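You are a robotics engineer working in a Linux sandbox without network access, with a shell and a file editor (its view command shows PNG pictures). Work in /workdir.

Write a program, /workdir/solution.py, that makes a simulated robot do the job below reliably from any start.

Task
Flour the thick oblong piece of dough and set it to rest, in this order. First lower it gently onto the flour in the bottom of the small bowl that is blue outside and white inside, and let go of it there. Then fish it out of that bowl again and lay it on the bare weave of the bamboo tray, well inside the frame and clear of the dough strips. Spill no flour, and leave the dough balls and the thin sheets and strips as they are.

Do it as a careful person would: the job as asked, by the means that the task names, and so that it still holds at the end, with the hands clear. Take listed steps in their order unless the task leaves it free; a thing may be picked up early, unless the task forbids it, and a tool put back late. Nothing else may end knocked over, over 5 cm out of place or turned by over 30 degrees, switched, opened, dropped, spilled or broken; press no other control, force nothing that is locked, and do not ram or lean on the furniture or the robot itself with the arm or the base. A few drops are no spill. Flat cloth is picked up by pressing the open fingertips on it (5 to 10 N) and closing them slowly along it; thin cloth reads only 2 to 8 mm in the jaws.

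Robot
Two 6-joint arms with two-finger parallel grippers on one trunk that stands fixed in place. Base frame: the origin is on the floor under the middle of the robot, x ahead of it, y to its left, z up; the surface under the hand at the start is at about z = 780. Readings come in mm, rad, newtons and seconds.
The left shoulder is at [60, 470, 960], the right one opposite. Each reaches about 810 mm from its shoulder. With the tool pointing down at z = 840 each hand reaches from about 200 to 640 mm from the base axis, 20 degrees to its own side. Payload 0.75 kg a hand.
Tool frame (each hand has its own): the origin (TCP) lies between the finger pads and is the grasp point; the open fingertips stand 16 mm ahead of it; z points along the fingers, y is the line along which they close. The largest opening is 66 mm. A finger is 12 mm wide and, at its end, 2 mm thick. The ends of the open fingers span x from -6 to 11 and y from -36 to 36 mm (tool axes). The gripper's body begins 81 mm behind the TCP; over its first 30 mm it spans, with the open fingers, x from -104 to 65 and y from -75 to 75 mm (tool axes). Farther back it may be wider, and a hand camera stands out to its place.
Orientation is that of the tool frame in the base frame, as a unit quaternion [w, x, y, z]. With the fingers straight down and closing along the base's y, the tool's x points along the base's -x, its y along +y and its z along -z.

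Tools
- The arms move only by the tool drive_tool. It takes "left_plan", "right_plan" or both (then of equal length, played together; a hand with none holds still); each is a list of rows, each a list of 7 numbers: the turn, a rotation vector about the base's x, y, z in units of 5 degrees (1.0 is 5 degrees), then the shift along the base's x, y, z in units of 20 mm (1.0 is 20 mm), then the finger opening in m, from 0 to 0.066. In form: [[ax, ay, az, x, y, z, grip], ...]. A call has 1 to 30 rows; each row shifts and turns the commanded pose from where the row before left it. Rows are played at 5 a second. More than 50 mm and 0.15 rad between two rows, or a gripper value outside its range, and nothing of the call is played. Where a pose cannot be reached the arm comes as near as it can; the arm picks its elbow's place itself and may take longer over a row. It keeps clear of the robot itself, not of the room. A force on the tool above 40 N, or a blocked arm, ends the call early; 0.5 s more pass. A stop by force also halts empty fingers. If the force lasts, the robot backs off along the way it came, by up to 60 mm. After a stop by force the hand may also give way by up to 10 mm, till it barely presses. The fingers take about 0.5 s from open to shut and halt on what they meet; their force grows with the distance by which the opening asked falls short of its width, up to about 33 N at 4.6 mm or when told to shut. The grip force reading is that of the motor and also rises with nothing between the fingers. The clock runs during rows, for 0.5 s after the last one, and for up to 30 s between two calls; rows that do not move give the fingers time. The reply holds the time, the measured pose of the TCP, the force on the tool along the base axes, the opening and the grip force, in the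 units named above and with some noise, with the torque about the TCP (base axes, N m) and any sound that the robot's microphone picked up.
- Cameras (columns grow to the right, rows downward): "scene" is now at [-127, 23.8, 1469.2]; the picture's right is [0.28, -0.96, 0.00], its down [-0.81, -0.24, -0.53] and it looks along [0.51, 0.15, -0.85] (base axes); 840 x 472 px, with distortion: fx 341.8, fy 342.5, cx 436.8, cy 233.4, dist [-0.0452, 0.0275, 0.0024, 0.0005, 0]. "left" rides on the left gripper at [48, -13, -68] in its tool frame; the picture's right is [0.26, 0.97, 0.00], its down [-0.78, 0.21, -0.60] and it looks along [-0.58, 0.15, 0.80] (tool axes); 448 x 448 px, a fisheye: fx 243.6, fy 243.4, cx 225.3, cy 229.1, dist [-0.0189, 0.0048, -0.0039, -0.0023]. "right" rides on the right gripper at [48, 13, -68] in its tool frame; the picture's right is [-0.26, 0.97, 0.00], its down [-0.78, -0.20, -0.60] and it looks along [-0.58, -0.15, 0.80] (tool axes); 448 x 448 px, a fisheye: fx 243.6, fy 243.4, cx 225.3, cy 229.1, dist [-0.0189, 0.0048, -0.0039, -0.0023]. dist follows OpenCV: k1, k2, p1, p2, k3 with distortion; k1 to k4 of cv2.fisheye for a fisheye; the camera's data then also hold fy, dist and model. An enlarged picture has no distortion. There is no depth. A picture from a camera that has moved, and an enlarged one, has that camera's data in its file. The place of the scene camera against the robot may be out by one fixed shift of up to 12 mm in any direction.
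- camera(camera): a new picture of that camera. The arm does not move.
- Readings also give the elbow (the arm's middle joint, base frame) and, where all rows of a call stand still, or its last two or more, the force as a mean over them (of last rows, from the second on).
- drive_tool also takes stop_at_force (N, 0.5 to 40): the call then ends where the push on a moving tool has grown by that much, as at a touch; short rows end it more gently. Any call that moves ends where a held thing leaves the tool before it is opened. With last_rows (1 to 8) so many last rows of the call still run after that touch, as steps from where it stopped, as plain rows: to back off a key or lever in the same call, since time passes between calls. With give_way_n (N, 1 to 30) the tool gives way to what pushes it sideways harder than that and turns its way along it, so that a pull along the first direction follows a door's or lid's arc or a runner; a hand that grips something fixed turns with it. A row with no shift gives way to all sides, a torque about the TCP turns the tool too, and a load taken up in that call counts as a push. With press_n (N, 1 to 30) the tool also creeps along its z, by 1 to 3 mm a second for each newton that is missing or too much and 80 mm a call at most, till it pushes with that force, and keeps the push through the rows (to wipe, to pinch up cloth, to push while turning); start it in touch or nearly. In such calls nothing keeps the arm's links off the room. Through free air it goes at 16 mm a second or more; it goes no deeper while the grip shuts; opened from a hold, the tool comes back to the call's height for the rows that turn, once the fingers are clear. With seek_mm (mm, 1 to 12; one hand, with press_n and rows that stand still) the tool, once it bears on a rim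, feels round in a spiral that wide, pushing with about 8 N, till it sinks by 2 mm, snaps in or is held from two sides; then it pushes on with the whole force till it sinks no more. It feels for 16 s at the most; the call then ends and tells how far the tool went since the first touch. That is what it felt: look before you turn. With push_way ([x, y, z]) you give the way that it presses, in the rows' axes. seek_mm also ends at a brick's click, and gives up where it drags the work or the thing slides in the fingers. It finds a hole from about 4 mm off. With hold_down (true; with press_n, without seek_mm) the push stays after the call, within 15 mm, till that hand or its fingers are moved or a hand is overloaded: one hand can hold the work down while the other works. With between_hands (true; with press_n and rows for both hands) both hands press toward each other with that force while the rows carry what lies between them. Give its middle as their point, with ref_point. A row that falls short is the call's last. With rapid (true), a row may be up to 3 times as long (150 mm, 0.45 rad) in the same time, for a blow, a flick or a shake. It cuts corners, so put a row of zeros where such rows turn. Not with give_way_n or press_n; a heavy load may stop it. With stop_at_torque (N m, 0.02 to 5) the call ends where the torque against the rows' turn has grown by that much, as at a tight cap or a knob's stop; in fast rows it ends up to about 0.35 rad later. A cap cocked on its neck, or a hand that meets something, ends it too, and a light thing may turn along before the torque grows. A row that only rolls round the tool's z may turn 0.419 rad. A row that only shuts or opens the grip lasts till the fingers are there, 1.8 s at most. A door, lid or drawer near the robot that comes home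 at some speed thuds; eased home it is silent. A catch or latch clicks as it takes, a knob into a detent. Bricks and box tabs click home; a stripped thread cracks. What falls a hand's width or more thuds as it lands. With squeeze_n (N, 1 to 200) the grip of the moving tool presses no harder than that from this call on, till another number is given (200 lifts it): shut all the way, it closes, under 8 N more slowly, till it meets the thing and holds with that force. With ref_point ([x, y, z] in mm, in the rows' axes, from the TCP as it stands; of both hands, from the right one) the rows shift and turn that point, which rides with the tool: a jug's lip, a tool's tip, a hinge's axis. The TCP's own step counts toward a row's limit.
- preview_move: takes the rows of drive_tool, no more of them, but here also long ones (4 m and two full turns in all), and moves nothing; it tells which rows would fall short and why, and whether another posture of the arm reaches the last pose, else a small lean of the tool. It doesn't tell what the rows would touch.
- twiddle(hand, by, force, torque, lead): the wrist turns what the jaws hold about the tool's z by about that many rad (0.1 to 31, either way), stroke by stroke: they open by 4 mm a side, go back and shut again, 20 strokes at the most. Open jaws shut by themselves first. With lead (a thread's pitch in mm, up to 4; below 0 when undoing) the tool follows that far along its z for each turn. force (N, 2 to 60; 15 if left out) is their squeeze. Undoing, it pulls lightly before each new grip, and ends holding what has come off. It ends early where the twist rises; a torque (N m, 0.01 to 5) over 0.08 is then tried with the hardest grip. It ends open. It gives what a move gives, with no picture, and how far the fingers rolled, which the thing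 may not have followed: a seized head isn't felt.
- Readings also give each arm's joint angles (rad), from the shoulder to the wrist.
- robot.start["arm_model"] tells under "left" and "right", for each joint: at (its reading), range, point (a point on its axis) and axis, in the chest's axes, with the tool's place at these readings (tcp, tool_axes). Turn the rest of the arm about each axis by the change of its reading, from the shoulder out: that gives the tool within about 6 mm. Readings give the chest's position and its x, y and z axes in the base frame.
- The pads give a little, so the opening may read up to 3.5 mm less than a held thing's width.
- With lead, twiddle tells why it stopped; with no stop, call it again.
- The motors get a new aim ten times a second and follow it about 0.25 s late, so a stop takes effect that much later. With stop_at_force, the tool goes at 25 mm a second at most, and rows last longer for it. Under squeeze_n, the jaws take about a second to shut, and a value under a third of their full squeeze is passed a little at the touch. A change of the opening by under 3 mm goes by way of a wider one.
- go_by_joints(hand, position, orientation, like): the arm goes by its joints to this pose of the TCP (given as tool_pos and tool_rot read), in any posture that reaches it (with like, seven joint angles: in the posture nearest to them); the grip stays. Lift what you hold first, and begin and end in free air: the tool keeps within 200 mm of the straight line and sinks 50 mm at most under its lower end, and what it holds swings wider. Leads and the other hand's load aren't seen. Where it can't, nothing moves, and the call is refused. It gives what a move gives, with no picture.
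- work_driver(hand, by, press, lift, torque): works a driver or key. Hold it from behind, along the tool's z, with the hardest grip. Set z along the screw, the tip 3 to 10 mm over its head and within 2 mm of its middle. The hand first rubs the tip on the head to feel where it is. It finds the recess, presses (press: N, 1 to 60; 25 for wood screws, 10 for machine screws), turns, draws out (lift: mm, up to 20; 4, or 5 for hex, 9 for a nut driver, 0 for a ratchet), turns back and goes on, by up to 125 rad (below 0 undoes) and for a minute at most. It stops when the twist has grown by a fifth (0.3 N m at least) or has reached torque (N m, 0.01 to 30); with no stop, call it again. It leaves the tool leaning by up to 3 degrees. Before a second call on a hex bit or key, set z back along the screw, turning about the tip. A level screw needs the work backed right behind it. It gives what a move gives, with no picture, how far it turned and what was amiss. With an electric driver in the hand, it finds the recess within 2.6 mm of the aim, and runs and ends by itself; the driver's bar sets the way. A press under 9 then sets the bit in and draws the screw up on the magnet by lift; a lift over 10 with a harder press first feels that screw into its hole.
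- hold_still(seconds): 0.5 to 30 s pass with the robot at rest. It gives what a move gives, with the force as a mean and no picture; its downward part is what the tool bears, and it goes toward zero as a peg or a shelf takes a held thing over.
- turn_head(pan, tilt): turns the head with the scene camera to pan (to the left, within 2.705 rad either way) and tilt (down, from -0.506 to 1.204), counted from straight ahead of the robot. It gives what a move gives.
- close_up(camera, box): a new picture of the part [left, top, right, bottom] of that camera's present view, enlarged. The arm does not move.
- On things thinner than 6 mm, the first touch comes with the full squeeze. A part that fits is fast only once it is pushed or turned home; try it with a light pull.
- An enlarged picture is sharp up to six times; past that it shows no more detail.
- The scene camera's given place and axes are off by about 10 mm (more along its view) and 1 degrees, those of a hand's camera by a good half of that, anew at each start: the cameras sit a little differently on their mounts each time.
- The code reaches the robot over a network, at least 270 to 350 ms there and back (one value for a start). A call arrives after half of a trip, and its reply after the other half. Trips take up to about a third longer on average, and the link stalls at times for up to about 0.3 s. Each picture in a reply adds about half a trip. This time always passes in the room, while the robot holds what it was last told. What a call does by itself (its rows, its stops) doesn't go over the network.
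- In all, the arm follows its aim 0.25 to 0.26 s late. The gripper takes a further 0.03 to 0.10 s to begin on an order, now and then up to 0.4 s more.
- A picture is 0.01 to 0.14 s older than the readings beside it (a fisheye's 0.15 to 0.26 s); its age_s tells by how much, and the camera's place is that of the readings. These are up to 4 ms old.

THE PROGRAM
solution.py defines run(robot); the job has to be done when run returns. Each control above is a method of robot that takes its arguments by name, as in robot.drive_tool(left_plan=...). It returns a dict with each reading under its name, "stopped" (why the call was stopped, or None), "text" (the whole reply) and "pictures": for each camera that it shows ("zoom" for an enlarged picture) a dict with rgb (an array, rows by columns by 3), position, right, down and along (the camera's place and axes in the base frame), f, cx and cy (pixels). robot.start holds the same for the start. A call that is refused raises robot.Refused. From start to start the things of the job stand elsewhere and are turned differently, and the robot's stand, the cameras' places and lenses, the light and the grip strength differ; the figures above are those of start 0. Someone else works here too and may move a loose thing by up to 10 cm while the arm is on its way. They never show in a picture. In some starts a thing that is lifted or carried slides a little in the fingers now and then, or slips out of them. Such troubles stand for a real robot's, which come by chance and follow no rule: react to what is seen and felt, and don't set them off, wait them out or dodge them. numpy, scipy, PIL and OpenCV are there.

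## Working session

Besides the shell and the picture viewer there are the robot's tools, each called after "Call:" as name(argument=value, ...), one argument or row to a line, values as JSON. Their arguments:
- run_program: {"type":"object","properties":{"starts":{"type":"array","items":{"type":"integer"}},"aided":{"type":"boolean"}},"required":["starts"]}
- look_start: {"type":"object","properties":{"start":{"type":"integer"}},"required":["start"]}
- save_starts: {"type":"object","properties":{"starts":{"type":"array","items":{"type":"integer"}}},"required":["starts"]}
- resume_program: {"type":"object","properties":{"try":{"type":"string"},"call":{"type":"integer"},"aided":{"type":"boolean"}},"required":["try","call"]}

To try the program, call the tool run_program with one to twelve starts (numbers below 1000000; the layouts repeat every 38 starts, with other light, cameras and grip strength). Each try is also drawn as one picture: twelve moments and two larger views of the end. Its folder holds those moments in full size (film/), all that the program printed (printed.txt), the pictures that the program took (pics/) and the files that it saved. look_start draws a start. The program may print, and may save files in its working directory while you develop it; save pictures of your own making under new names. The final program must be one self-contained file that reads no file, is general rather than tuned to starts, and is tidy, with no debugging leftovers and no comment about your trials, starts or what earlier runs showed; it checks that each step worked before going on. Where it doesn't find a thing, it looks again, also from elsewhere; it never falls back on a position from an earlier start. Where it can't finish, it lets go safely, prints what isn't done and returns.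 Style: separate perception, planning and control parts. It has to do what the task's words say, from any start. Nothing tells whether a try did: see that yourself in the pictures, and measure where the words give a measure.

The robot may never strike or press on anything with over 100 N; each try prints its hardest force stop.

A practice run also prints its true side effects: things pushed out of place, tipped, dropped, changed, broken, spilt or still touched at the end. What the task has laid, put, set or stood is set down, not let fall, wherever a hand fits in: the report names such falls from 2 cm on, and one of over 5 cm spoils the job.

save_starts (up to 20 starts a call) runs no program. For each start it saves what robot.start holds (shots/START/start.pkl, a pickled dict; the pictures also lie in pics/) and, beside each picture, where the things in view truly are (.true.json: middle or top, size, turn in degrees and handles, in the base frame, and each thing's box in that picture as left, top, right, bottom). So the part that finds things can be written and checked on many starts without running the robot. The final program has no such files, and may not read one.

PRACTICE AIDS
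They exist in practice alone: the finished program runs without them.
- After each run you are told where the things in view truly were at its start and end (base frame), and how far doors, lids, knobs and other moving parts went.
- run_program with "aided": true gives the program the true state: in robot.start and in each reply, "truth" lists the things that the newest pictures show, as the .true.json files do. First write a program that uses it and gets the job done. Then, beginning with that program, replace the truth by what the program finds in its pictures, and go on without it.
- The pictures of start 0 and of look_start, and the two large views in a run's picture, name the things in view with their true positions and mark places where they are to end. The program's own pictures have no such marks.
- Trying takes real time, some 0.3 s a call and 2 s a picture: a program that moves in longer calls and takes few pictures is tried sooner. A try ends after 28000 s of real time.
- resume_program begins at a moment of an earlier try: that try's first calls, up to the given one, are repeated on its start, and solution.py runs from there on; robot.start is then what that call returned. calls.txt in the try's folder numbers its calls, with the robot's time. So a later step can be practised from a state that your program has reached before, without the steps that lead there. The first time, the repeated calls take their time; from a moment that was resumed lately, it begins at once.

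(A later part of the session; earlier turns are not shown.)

```bash
cd /workdir; cat src/a_head* src/b_cam* src/c_bowl*
```

```text
"""Flour the thick piece of dough in the small bowl and lay it on the bamboo tray.

Lengths are in mm and angles in rad, in the robot's base frame, unless noted.
"""
from collections import namedtuple
from contextlib import suppress
from itertools import cycle

import cv2
import numpy as np
from scipy import ndimage
from scipy.optimize import least_squares, minimize
from scipy.spatial.transform import Rotation

UP = np.array([0.0, 0.0, 1.0])
TIPS = np.array([0.0, 0.0, 16.0])    # between the fingertips, in the tool's axes
FULL_GAP = 66.0                      # widest opening of the jaws

TABLE_Z = 780.0
TABLE_FRONT = np.array([330.0, 0.0])  # the part of the table between the arms
RIM_Z = TABLE_Z + 68.0               # the small bowl
RIM_RADIUS = 74.0
BOWL_Z = TABLE_Z + 23.0              # fingertips this high stay out of the flour that the dough rests on
WEAVE_Z = TABLE_Z + 9.0              # the tray
DOUGH_THICKNESS = 9.0
DOUGH_RADIUS = 49.0                  # from its middle to its corners


class Trouble(Exception):
    """A step did not work; the job looks again and goes on from what it sees."""


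class Lost(Trouble):
    """The jaws are empty where they should hold the dough."""


# ======================================================================
# Geometry
# ======================================================================

def rotation(vector):
    return cv2.Rodrigues(np.asarray(vector, float))[0]


def rotation_vector(matrix):
    return cv2.Rodrigues(matrix)[0].ravel()


def wrap(angle, period=2 * np.pi):
    return (angle + period / 2) % period - period / 2


def direction(angle):
    return np.array([np.cos(angle), np.sin(angle)])


def bearing(vector):
    return float(np.arctan2(vector[1], vector[0]))


def at_height(xy, z):
    xy = np.asarray(xy, float)[..., :2]
    return np.concatenate([xy, np.full(xy.shape[:-1] + (1,), float(z))], -1)


def grid(centre, half, step):
    xs, ys = (np.arange(-h, h + 1, step) for h in np.broadcast_to(half, 2))
    return np.stack(np.meshgrid(xs, ys), -1).reshape(-1, 2) + centre


def tool_axes(heading, lean=0.0):
    """Fingers down, the tool's x along the heading, and the fingers leaning towards it."""
    return rotation(UP * heading) @ np.diag([1.0, -1.0, -1.0]) @ rotation([0.0, lean, 0.0])


def split_axes(axes):
    """Heading and tilt (a level rotation vector) of a tool that points roughly down."""
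    axis = np.cross(-UP, axes[:, 2])
    size = np.linalg.norm(axis)
    tilt = axis * np.arctan2(size, -axes[2, 2]) / max(size, 1e-9)
    return bearing(rotation(-tilt) @ axes[:, 0]), tilt


class Kinematics:
    """One arm's six moving joints, from robot.start["arm_model"]."""

    LEVER = 200.0        # weighs angles against lengths
    RESERVE = 20.0       # the arm stays this much short of full stretch

    def __init__(self, start, side):
        model = start["arm_model"][side]
        chest = np.array(start["chest position"], float)
        axes = np.array(model["axis"], float)
        self.used = np.flatnonzero(np.linalg.norm(axes, axis=1) > 0.5)
        self.axes = axes[self.used] / np.linalg.norm(axes[self.used], axis=1, keepdims=True)
        self.points = np.array(model["point"], float)[self.used] + chest
        self.home = np.array(model["at"], float)[self.used]
        self.limits = np.array(model["range"], float)[self.used]
        self.home_tcp = np.array(model["tcp"], float) + chest
        self.home_axes = Rotation.from_matrix(np.array(model["tool_axes"]).T).as_matrix()
        self.shoulder, elbow, wrist = self.points[[1, 2, 4]]
        self.reach = np.linalg.norm(elbow - self.shoulder) + np.linalg.norm(wrist - elbow) - self.RESERVE
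        self.hand_length = np.linalg.norm(self.home_tcp - wrist) + TIPS[2]

    def spare_reach(self, tips, axes):
        return self.reach - np.linalg.norm(tips - self.hand_length * axes[:, 2] - self.shoulder)

    def lean_out(self, tips, axes):
        """The axes, leant away from the shoulder just so far that the fingertips get to their place."""
        pivot = np.cross(tips - self.shoulder, UP)
        step = rotation(0.002 * pivot / np.linalg.norm(pivot))
        for _ in range(400):
            if self.spare_reach(tips, axes) >= 0:
                break
            axes = step @ axes
        return axes

    def forward(self, joints):
        """TCP, tool axes and Jacobian."""
        turn, shift, axes, points = np.eye(3), np.zeros(3), [], []
        for axis, point, angle in zip(self.axes, self.points, joints - self.home):
            axes.append(turn @ axis)
            points.append(turn @ point + shift)
            step = rotation(axis * angle)
            shift = shift + turn @ (point - step @ point)
            turn = turn @ step
        tcp = turn @ self.home_tcp + shift
        axes = np.array(axes)
        jacobian = np.vstack([np.cross(axes, tcp - np.array(points)).T, axes.T * self.LEVER])
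        return tcp, turn @ self.home_axes, jacobian

    def inverse(self, tcp, axes, seed):
        joints = np.array(seed, float)
        for _ in range(40):
            now_tcp, now_axes, jacobian = self.forward(joints)
            miss = np.r_[tcp - now_tcp, self.LEVER * rotation_vector(axes @ now_axes.T)]
            if np.linalg.norm(miss) < 0.05:
                break
            step = np.linalg.solve(jacobian.T @ jacobian + 20 * np.eye(6), jacobian.T @ miss)
            joints = np.clip(joints + step / max(1.0, np.abs(step).max() / 0.3), *self.limits.T)
        return joints


# ======================================================================
# Perception: cameras
# ======================================================================

Shot = namedtuple("Shot", "picture gap loaded")


def camera_pose(picture):
    axes = np.array([picture["right"], picture["down"], picture["along"]], float).T
    return np.array(picture["position"], float), Rotation.from_matrix(axes).as_matrix()


class View:
    """A picture with the camera that took it."""

    def __init__(self, picture, pose=None):
        self.rgb = np.ascontiguousarray(picture["rgb"], np.uint8)
        self.position, self.axes = pose or camera_pose(picture)
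        self.focal = np.array([picture["f"], picture.get("fy", picture["f"])], float)
        self.centre = np.array([picture["cx"], picture["cy"]], float)
        self.fisheye = picture.get("model") == "fisheye"
        self.dist = np.array(picture.get("dist", np.zeros(5)), float)
        self.clear = np.ones(self.rgb.shape[:2], np.uint8)     # pixels that show the room

    def _fisheye_radius(self, angle):
        k, square = self.dist, angle * angle
        return angle * (1 + square * (k[0] + square * (k[1] + square * (k[2] + square * k[3]))))

    def pixels(self, local):
        """Pixels of points given in the camera's own axes."""
        x, y, z = local[..., 0], local[..., 1], local[..., 2]
        if self.fisheye:
            radius = np.hypot(x, y) + 1e-9
            gain = self._fisheye_radius(np.minimum(np.arctan2(radius, z), 1.4)) / radius
            return np.stack([x * gain, y * gain], -1) * self.focal + self.centre
        k = self.dist
        x, y = (np.clip(v / np.maximum(z, 1e-3), -3, 3) for v in (x, y))
        square = x * x + y * y
        gain = 1 + square * (k[0] + square * (k[1] + square * k[4]))
        u = x * gain + 2 * k[2] * x * y + k[3] * (square + 2 * x * x)
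        v = y * gain + 2 * k[3] * x * y + k[2] * (square + 2 * y * y)
        return np.stack([u, v], -1) * self.focal + self.centre

    def project(self, points):
        return self.pixels((np.asarray(points, float) - self.position) @ self.axes)

    def box_around(self, points):
        pixels = self.project(points)
        return [int(v) for v in np.clip([pixels.min(0), pixels.max(0)], 0, self.rgb.shape[1::-1]).ravel()]

    def sample(self, points):
        """Colours at an array of points, and whether each of them is in clear sight."""
        pixels = self.project(points)
        return lookup(self.rgb, pixels), lookup(self.clear, pixels) > 0.99


def lookup(image, pixels):
    """Interpolated values of an image at a two-dimensional array of pixels."""
    pixels = pixels.astype(np.float32)
    return cv2.remap(np.asarray(image, np.float32), pixels[..., 0], pixels[..., 1], cv2.INTER_LINEAR)


class TopView:
    """A view redrawn on a level plane, with columns along x and rows along y."""

    def __init__(self, view, centre, half, z, step):
        self.step = step
        self.corner = np.asarray(centre, float)[:2] - np.asarray(half, float)
        xs, ys = (np.arange(0, 2 * h, step) for h in np.broadcast_to(half, 2))
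        self.xy = np.stack(np.meshgrid(xs, ys), -1) + self.corner
        self.rgb, self.seen = view.sample(at_height(self.xy, z))

    def place(self, pixel):
        return self.corner + self.step * np.asarray(pixel, float)

    def pixel(self, xy):
        return (np.asarray(xy, float) - self.corner) / self.step

    def mask(self, outline):
        corners = np.round(self.pixel(outline)).astype(np.int32)
        return cv2.fillPoly(np.zeros(self.seen.shape, np.uint8), [corners], 1) > 0


def log_colour(rgb):
    return np.log(np.asarray(rgb, np.float32) + 8.0)


def disc(radius):
    size = 2 * int(round(radius)) + 1
    return cv2.getStructuringElement(cv2.MORPH_ELLIPSE, (size, size))


class HandCamera:
    """A hand's camera. It learns its true mount from the outline of the fingers."""

    # The outline of a finger near its tip, in the tool's axes; y counts outwards from the pad.
    OUTLINE = np.array([[11.4, 17.8, -18.0], [5.4, 0.1, 16.0], [-5.4, 0.1, 16.3], [-26.6, 6.0, -42.0]])
    # Rough bodies that hide the room from the camera.
    FINGER_TIP = [(x, y, z) for xs, ys, z in (((-6, 6), (0, 3), 17), ((-24, 14), (4, 25), -32))
                  for x in xs for y in ys]
    FINGER_BASE = [(x, y, z) for x in (-31, 15) for y in (4, 30) for z in (-32, -75)]
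    LOAD = at_height(direction(np.arange(12) * np.pi / 6).T * (19, 28) + (27, 0), TIPS[2])
    FIELD = 1.0          # half angle of the useful part of the fisheye

    def __init__(self, picture, tcp, axes):
        self.lens = View(picture)
        self.given_place = axes.T @ (self.lens.position - tcp)
        self.given_axes = axes.T @ self.lens.axes
        self.error = np.zeros(6)         # shift, then turn in degrees, in the tool's axes

    def _mount(self, error):
        return self.given_place + error[:3], rotation(np.radians(error[3:])) @ self.given_axes

    def _pixels(self, points, error):
        place, axes = self._mount(error)
        return self.lens.pixels((points - place) @ axes)

    @staticmethod
    def _both_fingers(points, gap):
        points = np.asarray(points, float) + [0.0, gap / 2, 0.0]
        return np.array([points, points * [1, -1, 1]])

    def _contrast(self, images, error, shifts, width):
        """Mean contrast across the fingers' outline, for each further shift of the mount."""
        jumps = []
        for image, gap in images:
            corners = self._both_fingers(self.OUTLINE, gap)
            for edge, count in enumerate((14, 6, 20)):
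                part = np.linspace(0.08, 0.92, count)[:, None]
                points = corners[:, edge, None] * (1 - part) + corners[:, edge + 1, None] * part
                pixels = self._pixels(points - shifts[:, None, None], error)
                across = np.gradient(pixels, axis=2)[..., ::-1] * [1, -1]
                across *= width / np.linalg.norm(across, axis=-1, keepdims=True)
                sides = [lookup(image, (pixels + s * across).reshape(len(shifts), -1, 2)) for s in (1, -1)]
                jumps.append(np.abs(sides[0] - sides[1]).mean(-1))
        jumps = np.concatenate(jumps, 1)
        return (jumps / (jumps + 0.4)).mean(1)

    def calibrate(self, shots):
        """Fits the mount to pictures that show the fingers before something pale."""
        images = [(cv2.GaussianBlur(log_colour(shot.picture["rgb"]), (0, 0), 0.8), shot.gap) for shot in shots]
        steps = np.arange(-16.0, 16.1, 1.6)
        shifts = np.stack(np.meshgrid(steps, steps, steps), -1).reshape(-1, 3)
        shifts = shifts[np.linalg.norm(shifts, axis=1) < 19]
        best = shifts[np.argsort(-self._contrast(images, np.zeros(6), shifts, 3.0))[:3]]

        def cost(error):
            return 0.002 * np.sum(error[3:] ** 2) - self._contrast(images, error, np.zeros((1, 3)), 1.3)[0]

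        fits = [minimize(cost, np.r_[shift, 0, 0, 0], method="L-BFGS-B", options={"eps": 0.05, "maxiter": 15})
                for shift in best]
        self.error = min(fits, key=lambda fit: fit.fun).x

    def read_pose(self, picture):
        """The fingertips and the tool's axes as they were read with a picture."""
        position, axes = camera_pose(picture)
        axes = axes @ self.given_axes.T
        return position + axes @ (TIPS - self.given_place), axes

    def pose(self, tips, axes):
        """The camera's place and axes for a pose of the fingertips."""
        place, turn = self._mount(self.error)
        return tips + axes @ (place - TIPS), axes @ turn

    def clear_pixels(self, view, gap, loaded):
        """Where a plain or enlarged picture shows the room rather than the hand and its load."""
        clear = np.zeros(self.lens.clear.shape, np.uint8)
        cv2.circle(clear, tuple(int(c) for c in self.lens.centre), int(self.FIELD * self.lens.focal[0]), 1, -1)
        bodies = [*self._both_fingers(self.FINGER_TIP, gap), *self._both_fingers(self.FINGER_BASE, gap)]
        for points in bodies + [self.LOAD] * loaded:
            points = ((points[:, None] + points[None]) / 2).reshape(-1, 3)
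            cv2.fillConvexPoly(clear, cv2.convexHull(self._pixels(points, self.error).astype(np.int32)), 0)
        clear = cv2.erode(clear, disc(2))
        if view.fisheye:
            return clear
        lines = at_height((np.dstack(np.indices(view.clear.shape)[::-1]) - view.centre) / view.focal, 1.0)
        return lookup(clear, self.lens.pixels(lines))


class HandError:
    """How a hand truly lies against its readings: a tilt that swings with the arm, and a height."""

    def __init__(self, shoulder, values=(0.0, 0.0, 0.0, 0.0)):
        self.shoulder = shoulder
        self.tilt, self.lift = np.radians(values[:3]), values[3] * UP

    def _turn(self, tips):
        return rotation(rotation(UP * bearing(tips - self.shoulder)) @ self.tilt)

    def to_true(self, tips, axes):
        return tips + self.lift, self._turn(tips) @ axes

    def to_read(self, tips, axes):
        return tips - self.lift, self._turn(tips).T @ axes


# ======================================================================
# Perception: the bowl
# ======================================================================

Rim = namedtuple("Rim", "middle points")


def bowl_candidates(view, centre, half):
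    """Middles of pale discs as large as the bowl's rim, the clearest first."""
    top = TopView(view, centre, np.asarray(half) + 100.0, RIM_Z, 3.0)
    pale = cv2.GaussianBlur(log_colour(top.rgb.min(-1)), (0, 0), 0.8)
    score, count = np.zeros(pale.shape), np.zeros(pale.shape)
    for angle in np.arange(32) * np.pi / 16:
        shifts = [-np.round(direction(angle)[::-1] * (RIM_RADIUS + d) / top.step).astype(int) for d in (-11, 11)]
        inner, outer = (np.roll(pale, shift, (0, 1)) for shift in shifts)
        seen = np.roll(top.seen, shifts[0], (0, 1)) & np.roll(top.seen, shifts[1], (0, 1))
        score += seen * np.clip(inner - outer, -0.6, 0.6) / 0.6
        count += seen
    score /= np.maximum(count, 8)
    peaks = np.argwhere((score == ndimage.maximum_filter(score, 21)) & (score > 0.55))
    middles = []
    for row, column in sorted(peaks, key=lambda p: -score[tuple(p)]):
        near = np.linalg.norm(top.xy - top.xy[row, column], axis=-1) < 30
        middle = top.xy[near & (score > score[row, column] - 0.05)].mean(0)
        if all(np.linalg.norm(middle - other) > 30 for other in middles):
            middles.append(middle)
    return middles


def fit_circle(points, middle, radius, scatter):
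    def misses(circle):
        return np.linalg.norm(points - circle[:2], axis=1) - circle[2]

    fit = least_squares(misses, np.r_[middle, radius], loss="cauchy", f_scale=scatter)
    return fit.x[:2], fit.x[2], fit.fun


def trace_rim(view, middle):
    """The rim's middle and points on it, or None unless such a circle shows wherever the view is clear."""
    spokes = direction(np.arange(120) * np.pi / 60).T
    radius = RIM_RADIUS
    for span in (16.0, 6.0):
        radii = radius + np.arange(-span, span, 0.25)
        rgb, seen = view.sample(at_height(middle + spokes[:, None] * radii[:, None], RIM_Z))
        seen = ndimage.minimum_filter1d(seen, 13, axis=1)
        fall = -ndimage.gaussian_filter1d(rgb[..., 0], 3.0, axis=1, order=1) * seen
        strength = fall.max(1)
        good = strength > max(1.0, 0.2 * np.percentile(strength, 90))
        if good.sum() < 15:
            return None
        points = (middle + spokes * radii[fall.argmax(1), None])[good]
        middle, radius, misses = fit_circle(points, middle, radius, span / 8)
    points = points[np.abs(misses) < 2.0]
    if len(points) < max(22, 0.7 * seen[:, len(radii) // 2].sum()) or abs(radius - RIM_RADIUS) > 10:
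        return None
    return Rim(middle, at_height(points, RIM_Z))


def is_blue_outside(view, middle):
    angles = bearing(view.position[:2] - middle) + np.linspace(-0.7, 0.7, 20)
    spots = middle + direction(angles).T[:, None] * (RIM_RADIUS + np.arange(0.0, 14.0))[:, None]
    colour = log_colour(view.sample(at_height(spots, RIM_Z))[0])
    return np.median((colour[..., 2] - colour[..., 0]).max(1)) > 0.15


def find_rims(view, centre, half):
    return filter(None, (trace_rim(view, middle) for middle in bowl_candidates(view, centre, half)))


def find_rim(view, near):
    """The bowl's rim in a view from above, or None."""
    return max(find_rims(view, near, 110.0), key=lambda rim: len(rim.points), default=None)


def find_bowl(view, centre, half):
    """The middle of the blue and white bowl in a view from the side, or None."""
    return next((rim.middle for rim in find_rims(view, centre, half)
                 if len(rim.points) > 80 and is_blue_outside(view, rim.middle)), None)


def fit_hand_error(camera, shoulder, sightings, middle):
    """The hand's error that makes one level circle of all sightings of the rim, its middle and the misfit.

    A sighting is a picture with the lines of sight to the rim, in the camera's axes.
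    """
    poses = [camera.read_pose(picture) for picture, _ in sightings]

    def misses(values):
        error, parts = HandError(shoulder, values), []
        for pose, (_, lines) in zip(poses, sightings):
            position, axes = camera.pose(*error.to_true(*pose))
            lines = lines @ axes.T
            points = position + lines * (RIM_Z - position[2]) / lines[:, 2:]
            parts.append(np.linalg.norm(points[:, :2] - values[4:], axis=1) - RIM_RADIUS)
        return np.concatenate(parts)

    fit = least_squares(misses, np.r_[np.zeros(4), middle], loss="soft_l1", f_scale=0.4)
    return HandError(shoulder, fit.x), fit.x[4:], np.sqrt(np.mean(fit.fun ** 2))
```

```bash
cd /workdir; cat src/d_dough* src/e_scene* src/f_plan*
```

```text
# ======================================================================
# Perception: the dough, the tray and the table
# ======================================================================

Dough = namedtuple("Dough", "outline bowl")     # with the middle of the bowl that it lies in, or None

GLARE = 225.0        # colours this bright may be washed out


def warmth(rgb):
    """Redness against blue and green, weighed so that shade hardly changes it."""
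    return log_colour(rgb) @ np.array([1.7, -0.7, -1.0], np.float32)


def sharp_outlines(top, feature, areas, contrast):
    """Level lines of a feature that enclose a fitting area, each with its sharpness from 0 to 1."""
    steepness = np.hypot(*np.gradient(feature))
    steepness = steepness / (steepness + contrast)
    in_sight = cv2.erode(top.seen.astype(np.uint8), disc(3), borderValue=0) > 0
    if not in_sight.any():
        return
    for level in np.linspace(*np.percentile(feature[in_sight], [1, 99.9]), 24)[1:-1]:
        mask = cv2.morphologyEx(((feature > level) & top.seen).astype(np.uint8), cv2.MORPH_OPEN, disc(2))
        for contour in cv2.findContours(mask, cv2.RETR_LIST, cv2.CHAIN_APPROX_NONE)[0]:
            if areas[0] < cv2.contourArea(contour) * top.step ** 2 < areas[1]:
                columns, rows = contour[:, 0].T
                sharpness = np.where(in_sight[rows, columns], steepness[rows, columns], 0.3)
                yield contour, float(np.sort(sharpness)[:len(rows) * 2 // 3].mean())


def filled(top, contour):
    return cv2.drawContours(np.zeros(top.seen.shape, np.uint8), [contour], -1, 1, cv2.FILLED) > 0


def box_sides(top, contour):
    return np.sort(cv2.minAreaRect(contour)[1]) * top.step


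def middle_of(outline):
    moments = cv2.moments((outline - outline[0]).astype(np.float32))
    return outline[0] + np.array([moments["m10"], moments["m01"]]) / moments["m00"]


def dough_candidates(top):
    """Scores and outlines of pale yellow patches as large as the dough, flat or pinched."""
    rgb = cv2.GaussianBlur(top.rgb, (0, 0), 1.2)
    colour = log_colour(rgb)
    yellow = np.minimum(rgb[..., 0], rgb[..., 1]) - rgb[..., 2]
    unlike_wood = colour[..., 1] - 0.75 * colour[..., 0]
    for feature, contrast in ((np.sqrt(rgb[..., 1]), 0.5), (yellow, 8.0), (unlike_wood, 0.04)):
        for contour, sharpness in sharp_outlines(top, feature, (1800, 5600), contrast):
            width, length = box_sides(top, contour)
            area = cv2.contourArea(contour) * top.step ** 2
            if width < 38 or length > 120 or area < 0.4 * width * length:
                continue
            red, green, blue = np.median(colour[filled(top, contour)], axis=0)
            yellowish = green - blue > 0.08 and red - blue > 0.05 and green - red > -0.15 and green > np.log(60)
            if yellowish or min(red, green) > log_colour(GLARE):
                yield sharpness * min(1.0, area / 2500), top.place(contour[:, 0])


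def find_dough(top, least, centres, radius):
    """The dough on open ground near one of the centres, or None if nothing scores that much."""
    found = [(score, Dough(outline, None)) for score, outline in dough_candidates(top)
             if score > least and np.linalg.norm(middle_of(outline) - centres, axis=1).min() < radius]
    return max(found, key=lambda item: item[0], default=(0.0, None))[1]


def find_dough_in_bowl(view, bowl):
    """What is yellower than the bowl's wall, or None. Parts in glaring light may be missing."""
    top = TopView(view, bowl, RIM_RADIUS, BOWL_Z, 1.0)
    at_rim = top.xy + (view.position[:2] - top.xy) * (RIM_Z - BOWL_Z) / (view.position[2] - BOWL_Z)
    inside = top.seen & (np.linalg.norm(at_rim - bowl, axis=-1) < RIM_RADIUS - 8)
    radius = np.linalg.norm(top.xy - bowl, axis=-1)
    bottom, wall = inside & (radius < 55), inside & (radius > 55) & (radius < RIM_RADIUS - 6)
    if bottom.sum() < 2000 or wall.sum() < 300:
        return None
    feature = warmth(cv2.GaussianBlur(top.rgb, (0, 0), 1.0))
    plain, yellowest = np.percentile(feature[wall], 85), np.percentile(feature[bottom], 97)
    mask = (bottom & (feature > plain + max(0.07, 0.22 * (yellowest - plain)))).astype(np.uint8)
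    mask = cv2.morphologyEx(cv2.morphologyEx(mask, cv2.MORPH_OPEN, disc(2)), cv2.MORPH_CLOSE, disc(4))
    contours = cv2.findContours(mask, cv2.RETR_EXTERNAL, cv2.CHAIN_APPROX_NONE)[0]
    contour = max(contours, key=cv2.contourArea, default=None)
    if contour is None or np.sum(mask[filled(top, contour)]) < 500 or yellowest - plain < 0.15:
        return None
    return Dough(top.place(contour[:, 0]), bowl)


def find_weave(top):
    """The outline of the tray's bare weave, which leaves out the frame and the strips, or None."""
    rgb = cv2.GaussianBlur(top.rgb, (0, 0), 2.0)
    found = []
    for contour, sharpness in sharp_outlines(top, warmth(rgb), (70000, 160000), 0.04):
        width, length = box_sides(top, contour)
        pale = np.median(rgb[filled(top, contour), 0]) > np.median(rgb[top.seen, 0])
        if pale and 280 < width < 380 and 300 < length < 460:
            found.append((sharpness, top.place(contour[:, 0])))
    return max(found, key=lambda item: item[0], default=(0.0, None))[1]


def bare_table(top):
    """Where the dark wood of the table shows."""
    green = cv2.GaussianBlur(top.rgb[..., 1], (0, 0), 2.0)
    front = top.seen & (np.abs(top.xy - TABLE_FRONT) < (80, 300)).all(-1)
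    return top.seen & (green < 1.6 * np.median(green[front]) + 8)


def lies_as_before(before, now, outline):
    """Whether the weave shows the same pattern in two views, where the arm does not hide it."""
    tops = [TopView(view, middle_of(outline), 220.0, WEAVE_Z, 2.0) for view in (before, now)]
    a, b = (ndimage.gaussian_laplace(log_colour(top.rgb[..., 0]), 1.5) for top in tops)
    ab, aa, bb = (ndimage.gaussian_filter(product, 8.0) for product in (a * b, a * a, b * b))
    inside = ndimage.binary_erosion(tops[0].mask(outline), iterations=10)
    return np.mean((ab > 0.6 * np.sqrt(aa * bb))[inside]) > 0.2


def strand_pattern(view, centre, half):
    """The weave's light and dark strands from above, without the evenly spaced holes between them."""
    top = TopView(view, centre, half, WEAVE_Z, 2.0)
    shade = cv2.morphologyEx(cv2.GaussianBlur(log_colour(top.rgb[..., 0]), (0, 0), 0.7), cv2.MORPH_CLOSE, disc(2))
    detail = cv2.GaussianBlur(shade, (0, 0), 1.0) - cv2.GaussianBlur(shade, (0, 0), 2.0)
    return np.tanh(100 * detail) * ndimage.binary_erosion(top.seen, iterations=3)


def find_spot(view, other, place):
    """Where a view shows the spot of the weave that the other shows at the place, or None if that is unclear."""
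    spot, around = strand_pattern(other, place, 160.0), strand_pattern(view, place, 230.0)
    turned = (ndimage.rotate(spot, degrees, reshape=False, order=1) for degrees in np.arange(-6.0, 6.1, 1.5))
    match = np.max([cv2.matchTemplate(around, pattern, cv2.TM_CCORR) for pattern in turned], axis=0).ravel()
    places = grid(place, 70.0, 2.0)
    best = places[match.argmax()]
    return best if match.max() > 1.2 * match[np.linalg.norm(places - best, axis=1) > 12].max() else None


def depth_inside(outline, points):
    """How far each point lies inside an outline; negative outside."""
    polygon = cv2.approxPolyDP(outline.astype(np.float32), 1.5, True)
    return np.array([cv2.pointPolygonTest(polygon, (float(x), float(y)), True) for x, y in points])


class Scene:
    """What one picture of the head camera shows of the table."""

    CENTRE = np.array([600.0, 130.0])
    HALF = np.array([480.0, 650.0])

    def __init__(self, view):
        self.view = view
        self.top = TopView(view, self.CENTRE, self.HALF, TABLE_Z + DOUGH_THICKNESS, 2.0)
        self.bowl = find_bowl(view, TABLE_FRONT, (300.0, 500.0))
        self.weave = find_weave(self.top)
        self.complete = self.bowl is not None and self.weave is not None

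    def dough(self, shoulders, expected):
        """The dough, looked for wherever a hand could get to, or None."""
        in_bowl = find_dough_in_bowl(self.view, self.bowl)
        if in_bowl is not None and expected is not None and np.linalg.norm(expected - self.bowl) < 150:
            return in_bowl
        in_the_open = find_dough(self.top, 0.45, shoulders[:, :2], 750.0)
        return in_bowl if in_the_open is None else in_the_open

    def free_room(self, dough):
        """A map of the distance to things other than the table, the tray and the dough itself."""
        free = bare_table(self.top) | (np.linalg.norm(self.top.xy - dough, axis=-1) < DOUGH_RADIUS + 10)
        return ndimage.distance_transform_edt(free) * self.top.step


# ======================================================================
# Planning
# ======================================================================

Grasp = namedtuple("Grasp", "place yaw width")
Site = namedtuple("Site", "place z in_bowl")

OPEN_LEAN = np.radians(30.0)     # the most that the fingers lean on open ground
BOWL_LEAN = np.radians(20.0)     # and in the bowl, where more would bring the hand onto the rim
LEAN_SLACK = np.radians(6.0)     # allowed on top where a close look moves the goal


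def site_at(scene, place):
    if np.linalg.norm(place - scene.bowl) < 50:
        return Site(scene.bowl, BOWL_Z, True)
    on_tray = depth_inside(cv2.convexHull(np.float32(scene.weave)), [place])[0] > 0
    return Site(place, WEAVE_Z if on_tray else TABLE_Z, False)


def posture(arm, site, yaw):
    """Axes and least lean of a hand whose level jaws close across the yaw."""
    tips = at_height(site.place, site.z)
    middle = outward_yaw(arm, site.place) + np.pi
    heading = middle + wrap(yaw - middle, np.pi)
    for lean in np.radians(np.arange(0.0, 45.0, 0.5)):
        axes = tool_axes(heading, -lean)
        if arm.spare_reach(tips, axes) >= 0:
            break
    return axes, lean


def outward_yaw(arm, place):
    return bearing(place - arm.shoulder[:2])


def lean_at(arm, site, yaw=None):
    return posture(arm, site, outward_yaw(arm, site.place) if yaw is None else yaw)[1]


def can_work_at(arm, site, yaw=None):
    return lean_at(arm, site, yaw) <= (BOWL_LEAN if site.in_bowl else OPEN_LEAN)


def yaw_for(arms, site):
    """The way to lay the dough so that each of the arms that can work there does so with little lean."""
    arms = [arm for arm in arms if can_work_at(arm, site)] or arms[:1]

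    def cost(yaw):
        turns = [wrap(yaw - outward_yaw(arm, site.place), np.pi) for arm in arms]
        return max(lean_at(arm, site, yaw) for arm in arms) + 0.02 * np.sum(np.square(turns))

    return min(np.radians(np.arange(0.0, 180.0, 5.0)), key=cost)


def span_across(outline, place, yaw, band):
    """The dough's two edges along the closing line, within a band about that line."""
    along, across = ((outline - place) @ np.array([direction(yaw), direction(yaw + np.pi / 2)]).T).T
    across = across[np.abs(along) < band]
    return (across.min(), across.max()) if len(across) else (-FULL_GAP, FULL_GAP)


def centred_grasp(outline, place, yaw, band):
    low, high = span_across(outline, place, yaw, band)
    return Grasp(place + direction(yaw + np.pi / 2) * (low + high) / 2, yaw, high - low)


def plan_grasp(dough):
    """Across the dough where it is narrowest near its middle; in a bowl, across its length at the deepest place."""
    outline, bowl = dough
    middle = middle_of(outline)
    if bowl is not None:
        moments = cv2.moments(cv2.convexHull((outline - middle).astype(np.float32)))
        yaw = bearing((moments["mu20"] - moments["mu02"], 2 * moments["mu11"])) / 2
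        shift = 0.7 * (bowl - middle) @ direction(yaw)
        return centred_grasp(outline, middle + shift * direction(yaw), yaw, 8.0)
    grasps = [centred_grasp(outline, middle + shift * direction(yaw), yaw, 8.0)
              for yaw in np.radians(np.arange(0.0, 180.0, 2.0)) for shift in np.arange(-12.0, 12.1, 2.0)]
    return min(grasps, key=lambda grasp: grasp.width + 0.03 * np.sum((grasp.place - middle) ** 2))


def overreach(arm, places):
    return np.maximum(0.0, np.linalg.norm(places - arm.shoulder[:2], axis=-1) - arm.kinematics.reach + 10)


def tray_site(arms, weave):
    """A place on the bare weave, far from the frame and the strips and in easy reach."""
    places = grid(middle_of(weave), 220.0, 8.0)
    room = depth_inside(weave, places)
    strain = np.min([overreach(arm, places) for arm in arms], axis=0)
    score = np.minimum(room, 90 + 0.4 * (room - 90)) - 0.004 * strain ** 2
    return Site(places[np.argmax(score)], WEAVE_Z, False)


def relay_site(arms, scene, dough):
    """Bare table where one hand can leave the dough for the other."""
    places = grid(TABLE_FRONT + (50.0, 0.0), (70.0, 200.0), 8.0)
    room = lookup(scene.free_room(dough), scene.top.pixel(places)[None])[0]
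    room = np.minimum(room, np.linalg.norm(places - scene.bowl, axis=1) - RIM_RADIUS - 15)
    score = np.minimum(room, 75 + 0.1 * (room - 75)) - sum(0.002 * overreach(arm, places) ** 2 for arm in arms)
    return Site(places[np.argmax(score)], TABLE_Z, False)


def detour(scene, start, goal):
    """A point to pass on the way, so that the load stays over the table and the tray."""
    top = scene.top
    free = bare_table(top) | (np.linalg.norm(top.xy - start, axis=-1) < DOUGH_RADIUS + 10)
    free |= ndimage.distance_transform_edt(~top.mask(scene.weave)) * top.step < 50
    sight = at_height(scene.bowl, RIM_Z) - scene.view.position
    behind_bowl = scene.bowl + sight[:2] * (TABLE_Z - RIM_Z) / sight[2]
    free |= np.linalg.norm(top.xy - behind_bowl, axis=-1) < RIM_RADIUS + 22
    room = ndimage.distance_transform_edt(free) * top.step
    points = grid((start + goal) / 2, np.abs(goal - start) / 2, 15.0)
    cost = 0.0
    for end in (start, goal):
        leg = np.linspace(end, points, 20)
        crowding = np.maximum(0.0, 1 - lookup(room, top.pixel(leg)) / 90).mean(0)
        cost = cost + np.linalg.norm(points - end, axis=1) * (1 + 4 * crowding)
    return points[np.argmin(cost)]
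```

```bash
cd /workdir; cat src/g_arm*
```

```text
# ======================================================================
# Control: the arms and the head
# ======================================================================

class Link:
    """The robot with its newest readings."""

    def __init__(self, robot):
        self.robot = robot
        self.readings = robot.start

    def call(self, name, **arguments):
        try:
            reply = getattr(self.robot, name)(**arguments)
        except self.robot.Refused as refusal:
            raise Trouble(f"{name} was refused: {refusal}") from refusal
        if "left_tool_pos" in reply:
            self.readings = reply
        return reply

    def picture(self, camera, box=None):
        if box is None:
            return self.call("camera", camera=camera)["pictures"][camera]
        return self.call("close_up", camera=camera, box=box)["pictures"]["zoom"]


class Arm:
    """Brings the fingertips to true poses, allowing for the play that friction gives the joints."""

    PLAY = np.array([0.006, 0.042, 0.018, 0.009, 0.011, 0.006]) / 2
    ROW_SHIFT = 45.0
    ROW_TURN = 0.14
    MOST_LEAN = np.radians(45.0)
    FULL_SQUEEZE = 200.0
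    HOLDING_SQUEEZE = 2.0
    HOLDING_GAP = 7.0        # a squeeze that goes on past this presses a ridge out below the fingertips
    PINCH_GAP = 6.3          # holds a fold with no squeeze to follow it
    LEAST_GAP = 3.0          # jaws that get this close with no force are empty
    JAW_STEP = 3.6           # a row; the jaws do not follow steps under 3 mm

    def __init__(self, link, side):
        self.link, self.side = link, side
        self.kinematics = Kinematics(link.readings, side)
        self.shoulder = self.kinematics.shoulder
        self.camera = HandCamera(link.readings["pictures"][side], *self._read_tcp())
        self.error = HandError(self.shoulder)
        self.calibrated = False
        self.lead = np.zeros(6)          # how far each joint's aim is ahead of it, within its play
        self.asked_gap = self.sent_gap = FULL_GAP
        self.holding = False
        self.parked = False

    def _reading(self, name):
        return np.array(self.link.readings[f"{self.side}_{name}"], float)

    def _read_tcp(self):
        return self._reading("tool_pos"), Rotation.from_quat(np.roll(self._reading("tool_rot"), -1)).as_matrix()

    def _joints(self):
        return self.kinematics.inverse(*self._read_tcp(), self._reading("joint angles")[self.kinematics.used])

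    @property
    def pose(self):
        tcp, axes = self._read_tcp()
        return self.error.to_true(tcp + axes @ TIPS, axes)

    @property
    def tips(self):
        return self.pose[0]

    @property
    def gap(self):
        return float(np.clip(self._reading("finger_gap"), 0.0, FULL_GAP))

    @property
    def slack(self):
        """Whether the jaws have closed as far as asked and press on nothing."""
        return self.gap < self.asked_gap + 1 and self._reading("finger_force") < 0.45

    def spare_reach(self, tips, axes):
        return self.kinematics.spare_reach(*self.error.to_read(tips, axes))

    def shoot(self, box=None):
        return Shot(self.link.picture(self.side, box), self.gap, self.holding)

    def view(self, shot, error=None):
        pose = (error or self.error).to_true(*self.camera.read_pose(shot.picture))
        view = View(shot.picture, self.camera.pose(*pose))
        view.clear = self.camera.clear_pixels(view, shot.gap, shot.loaded)
        return view

    def _path(self, tips, axes, step):
        """TCP poses, as they should read, along a straight line; the wrist rolls within its range."""
        ends = []
        for place, turn in (self.pose, (tips, axes)):
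            heading, tilt = split_axes(turn)
            middle = bearing(place - self.shoulder) + np.pi
            ends.append(np.r_[place, tilt, middle + wrap(heading - middle)])
        change = ends[1] - ends[0]
        count = int(max(np.linalg.norm(change[:3]) / step, np.linalg.norm(change[3:]) / 0.1)) + 1
        for state in np.linspace(*ends, count + 1)[1:]:
            place, turn = self.error.to_read(state[:3], rotation(state[3:6]) @ tool_axes(state[6]))
            turn = self.kinematics.lean_out(place, turn)
            yield place - turn @ TIPS, turn

    def _rows(self, shift, turn=np.zeros(3)):
        count = int(max(np.linalg.norm(shift) / self.ROW_SHIFT, np.linalg.norm(turn) / self.ROW_TURN)) + 1
        return [np.r_[np.degrees(turn) / 5, shift / 20] / count] * count

    def _with_jaws(self, rows):
        """The rows with an opening that goes slowly to the asked one, and more rows where that takes longer."""
        count = max(1, int(abs(self.asked_gap - self.sent_gap) / self.JAW_STEP))
        rows = rows + [np.zeros(6)] * (count - len(rows))
        gaps = np.interp(np.arange(len(rows)) + 1, [0, count], [self.sent_gap, self.asked_gap])
        return np.c_[rows, gaps / 1000].tolist()

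    def _is_harmless(self, stop):
        """Dough that yields is reported as having left the jaws, and a stretched arm's friction as a level force."""
        stretched = self.spare_reach(*self.pose) < 15 and abs(self._reading("force")[2]) < 15
        return "left the tool" in stop or ("force" in stop and stretched)

    def _drive(self, rows):
        """Plays the rows. False if they were cut short with nothing amiss."""
        rows, jaw_range = self._with_jaws(rows), sorted((self.sent_gap, self.asked_gap))
        squeeze = self.HOLDING_SQUEEZE if self.holding else self.FULL_SQUEEZE
        options = {} if self.sent_gap == self.asked_gap else {"squeeze_n": squeeze}
        self.sent_gap, self.parked = self.asked_gap, False
        for first in range(0, len(rows), 30):
            plan = {f"{self.side}_plan": rows[first:first + 30]}
            stop = self.link.call("drive_tool", **plan, **options)["stopped"]
            if stop:
                self.link.call("hold_still", seconds=0.5)
                self.lead, self.sent_gap = np.zeros(6), np.clip(self.gap, *jaw_range)
            if stop and not self._is_harmless(stop):
                raise Trouble(f"the {self.side} arm {stop}")
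            tightened = self.holding and self._tighten_if_slack()
            if stop or tightened:
                return False
        return True

    def _tighten_if_slack(self):
        if self.slack:
            self.link.call("hold_still", seconds=0.5)
        if not self.slack:
            return False
        if self.asked_gap == self.LEAST_GAP:
            self.holding = False
            raise Lost(f"the {self.side} hand has lost the dough")
        self.asked_gap = self.LEAST_GAP
        self._drive([np.zeros(6)] * 4)
        return True

    def _go(self, tips, axes, step):
        kinematics = self.kinematics
        (tcp, turn), joints = self._read_tcp(), self._joints()
        lead, run, rows = self.lead, np.zeros(6), []
        ahead = kinematics.forward(joints)[2] @ lead
        rest = joints
        for next_tcp, next_turn in self._path(tips, axes, step):
            joints = kinematics.inverse(next_tcp, next_turn, joints)
            change = np.where(np.abs(joints - rest) > 0.0008 + 0.1 * self.PLAY, joints - rest, 0.0)
            rest = rest + change
            run = np.where(change * run < 0, 0.0, run) + change
            lead = np.where(change != 0, np.sign(change) * self.PLAY, lead)
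            next_ahead = kinematics.forward(joints)[2] @ lead
            extra = next_ahead - ahead
            rows += self._rows(next_tcp - tcp + extra[:3],
                               rotation_vector(next_turn @ turn.T) + extra[3:] / kinematics.LEVER)
            tcp, turn, ahead = next_tcp, next_turn, next_ahead
        if not self._drive(rows):
            return False
        short = joints - self._joints()
        dragged = np.abs(run) > np.abs(short) + 0.002
        self.lead = np.where(dragged, lead, np.clip(lead + short, -self.PLAY, self.PLAY))
        return True

    def move(self, tips, axes, step=30.0):
        """Goes straight to a pose, by about `step` a row, leaning out where the arm is too short."""
        if -self.kinematics.lean_out(tips, axes)[2, 2] < np.cos(self.MOST_LEAN):
            raise Trouble(f"the place is too far for the {self.side} hand")
        if not any(self._go(tips, axes, step) for _ in range(3)) or np.linalg.norm(self.tips - tips) > 45:
            raise Trouble(f"the {self.side} hand did not get to its place")

    def rise(self, z, step=15.0):
        tips, axes = self.pose
        if tips[2] < z - 3:
            self.move(at_height(tips, z), axes, step)

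    def _work_jaws(self, gap):
        self.asked_gap = gap
        if not any(self._drive([]) or abs(self.gap - gap) < 3 for _ in range(4)):
            raise Trouble(f"the {self.side} hand's jaws do not move")

    def grip(self, gap):
        """Slides the fingers together to the gap, then holds with a light squeeze."""
        self._work_jaws(gap)
        self.asked_gap, self.holding = self.HOLDING_GAP, True
        self._drive([])

    def grip_by_steps(self):
        """Closes slowly to a fixed gap. Unlike closing to a squeeze, that does not overshoot at the touch."""
        for steps in (3, 2, 1, 0, 0):
            self._work_jaws(self.PINCH_GAP + steps * self.JAW_STEP)
        self.holding = True

    def let_go(self, gap):
        self.holding, self.sent_gap = False, self.gap
        self._work_jaws(gap)
        if self.gap < gap / 2:
            raise Trouble(f"the {self.side} hand did not open")

    def ease_down(self, z, lowest):
        """Sinks to just above z, then by small steps till the fingertips rest lightly on something.

        Returns whether they did so above the lowest level.
        """
        self.sink(self.tips[2] - z - 3)
        pressed = max(0.0, self.tips[2] - z - 4)
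        while pressed < 2.5:
            aim = self.tips[2] - 2.0
            if aim < lowest - 1:
                return False
            self.sink(2.0)
            short = self.tips[2] - aim
            pressed = pressed + short if short > 1.0 else 0.0
        self.sink(1.0 - pressed)
        return True

    def sink_to(self, z):
        """Sinks by small steps to z, unless something bears the hand before."""
        allowed = self.tips[2] - z + 7
        while self.tips[2] > z + 1 and allowed > 0:
            depth = min(4.0, self.tips[2] - z)
            self.sink(depth)
            allowed -= depth

    def sink(self, depth):
        """Lowers the aim straight down, which leaves the joints' play as it is."""
        count = int(abs(depth) / 4) + 1
        self._drive(self._rows(-depth / count * UP) * count)

    def park(self):
        """Up and aside, out of the head camera's sight of the table."""
        if not self.parked:
            self.rise(RIM_Z + 60)
            place = self.shoulder + [240.0, 90.0 * np.sign(self.shoulder[1]), 80.0]
            self.move(place, tool_axes(np.pi), 40.0)
            self.parked = True


class Head:
    """The head camera. Its aim is trued on a thing whose place a hand has measured."""

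    POSES = ((0.1, 0.85), (-0.1, 0.95), (0.3, 0.8))
    WORK_AREA = ((200, 0), (260, -330), (500, -420), (260, 330), (520, 740), (1000, 400))

    def __init__(self, link):
        self.link = link
        self.poses = cycle(self.POSES)
        self.box = None
        self.correction = np.eye(3)

    def look_elsewhere(self):
        pan, tilt = next(self.poses)
        self.link.call("turn_head", pan=pan, tilt=tilt)
        self.box = View(self.link.picture("scene")).box_around(at_height(self.WORK_AREA, TABLE_Z))

    def shoot(self):
        if self.box is None:
            self.look_elsewhere()
        return self.link.picture("scene", self.box)

    def view(self, picture):
        position, axes = camera_pose(picture)
        return View(picture, (position, self.correction @ axes))

    def true_up(self, view, seen, measured):
        a, b = ((point - view.position) / np.linalg.norm(point - view.position) for point in (seen, measured))
        self.correction = rotation(np.cross(a, b)) @ self.correction
```

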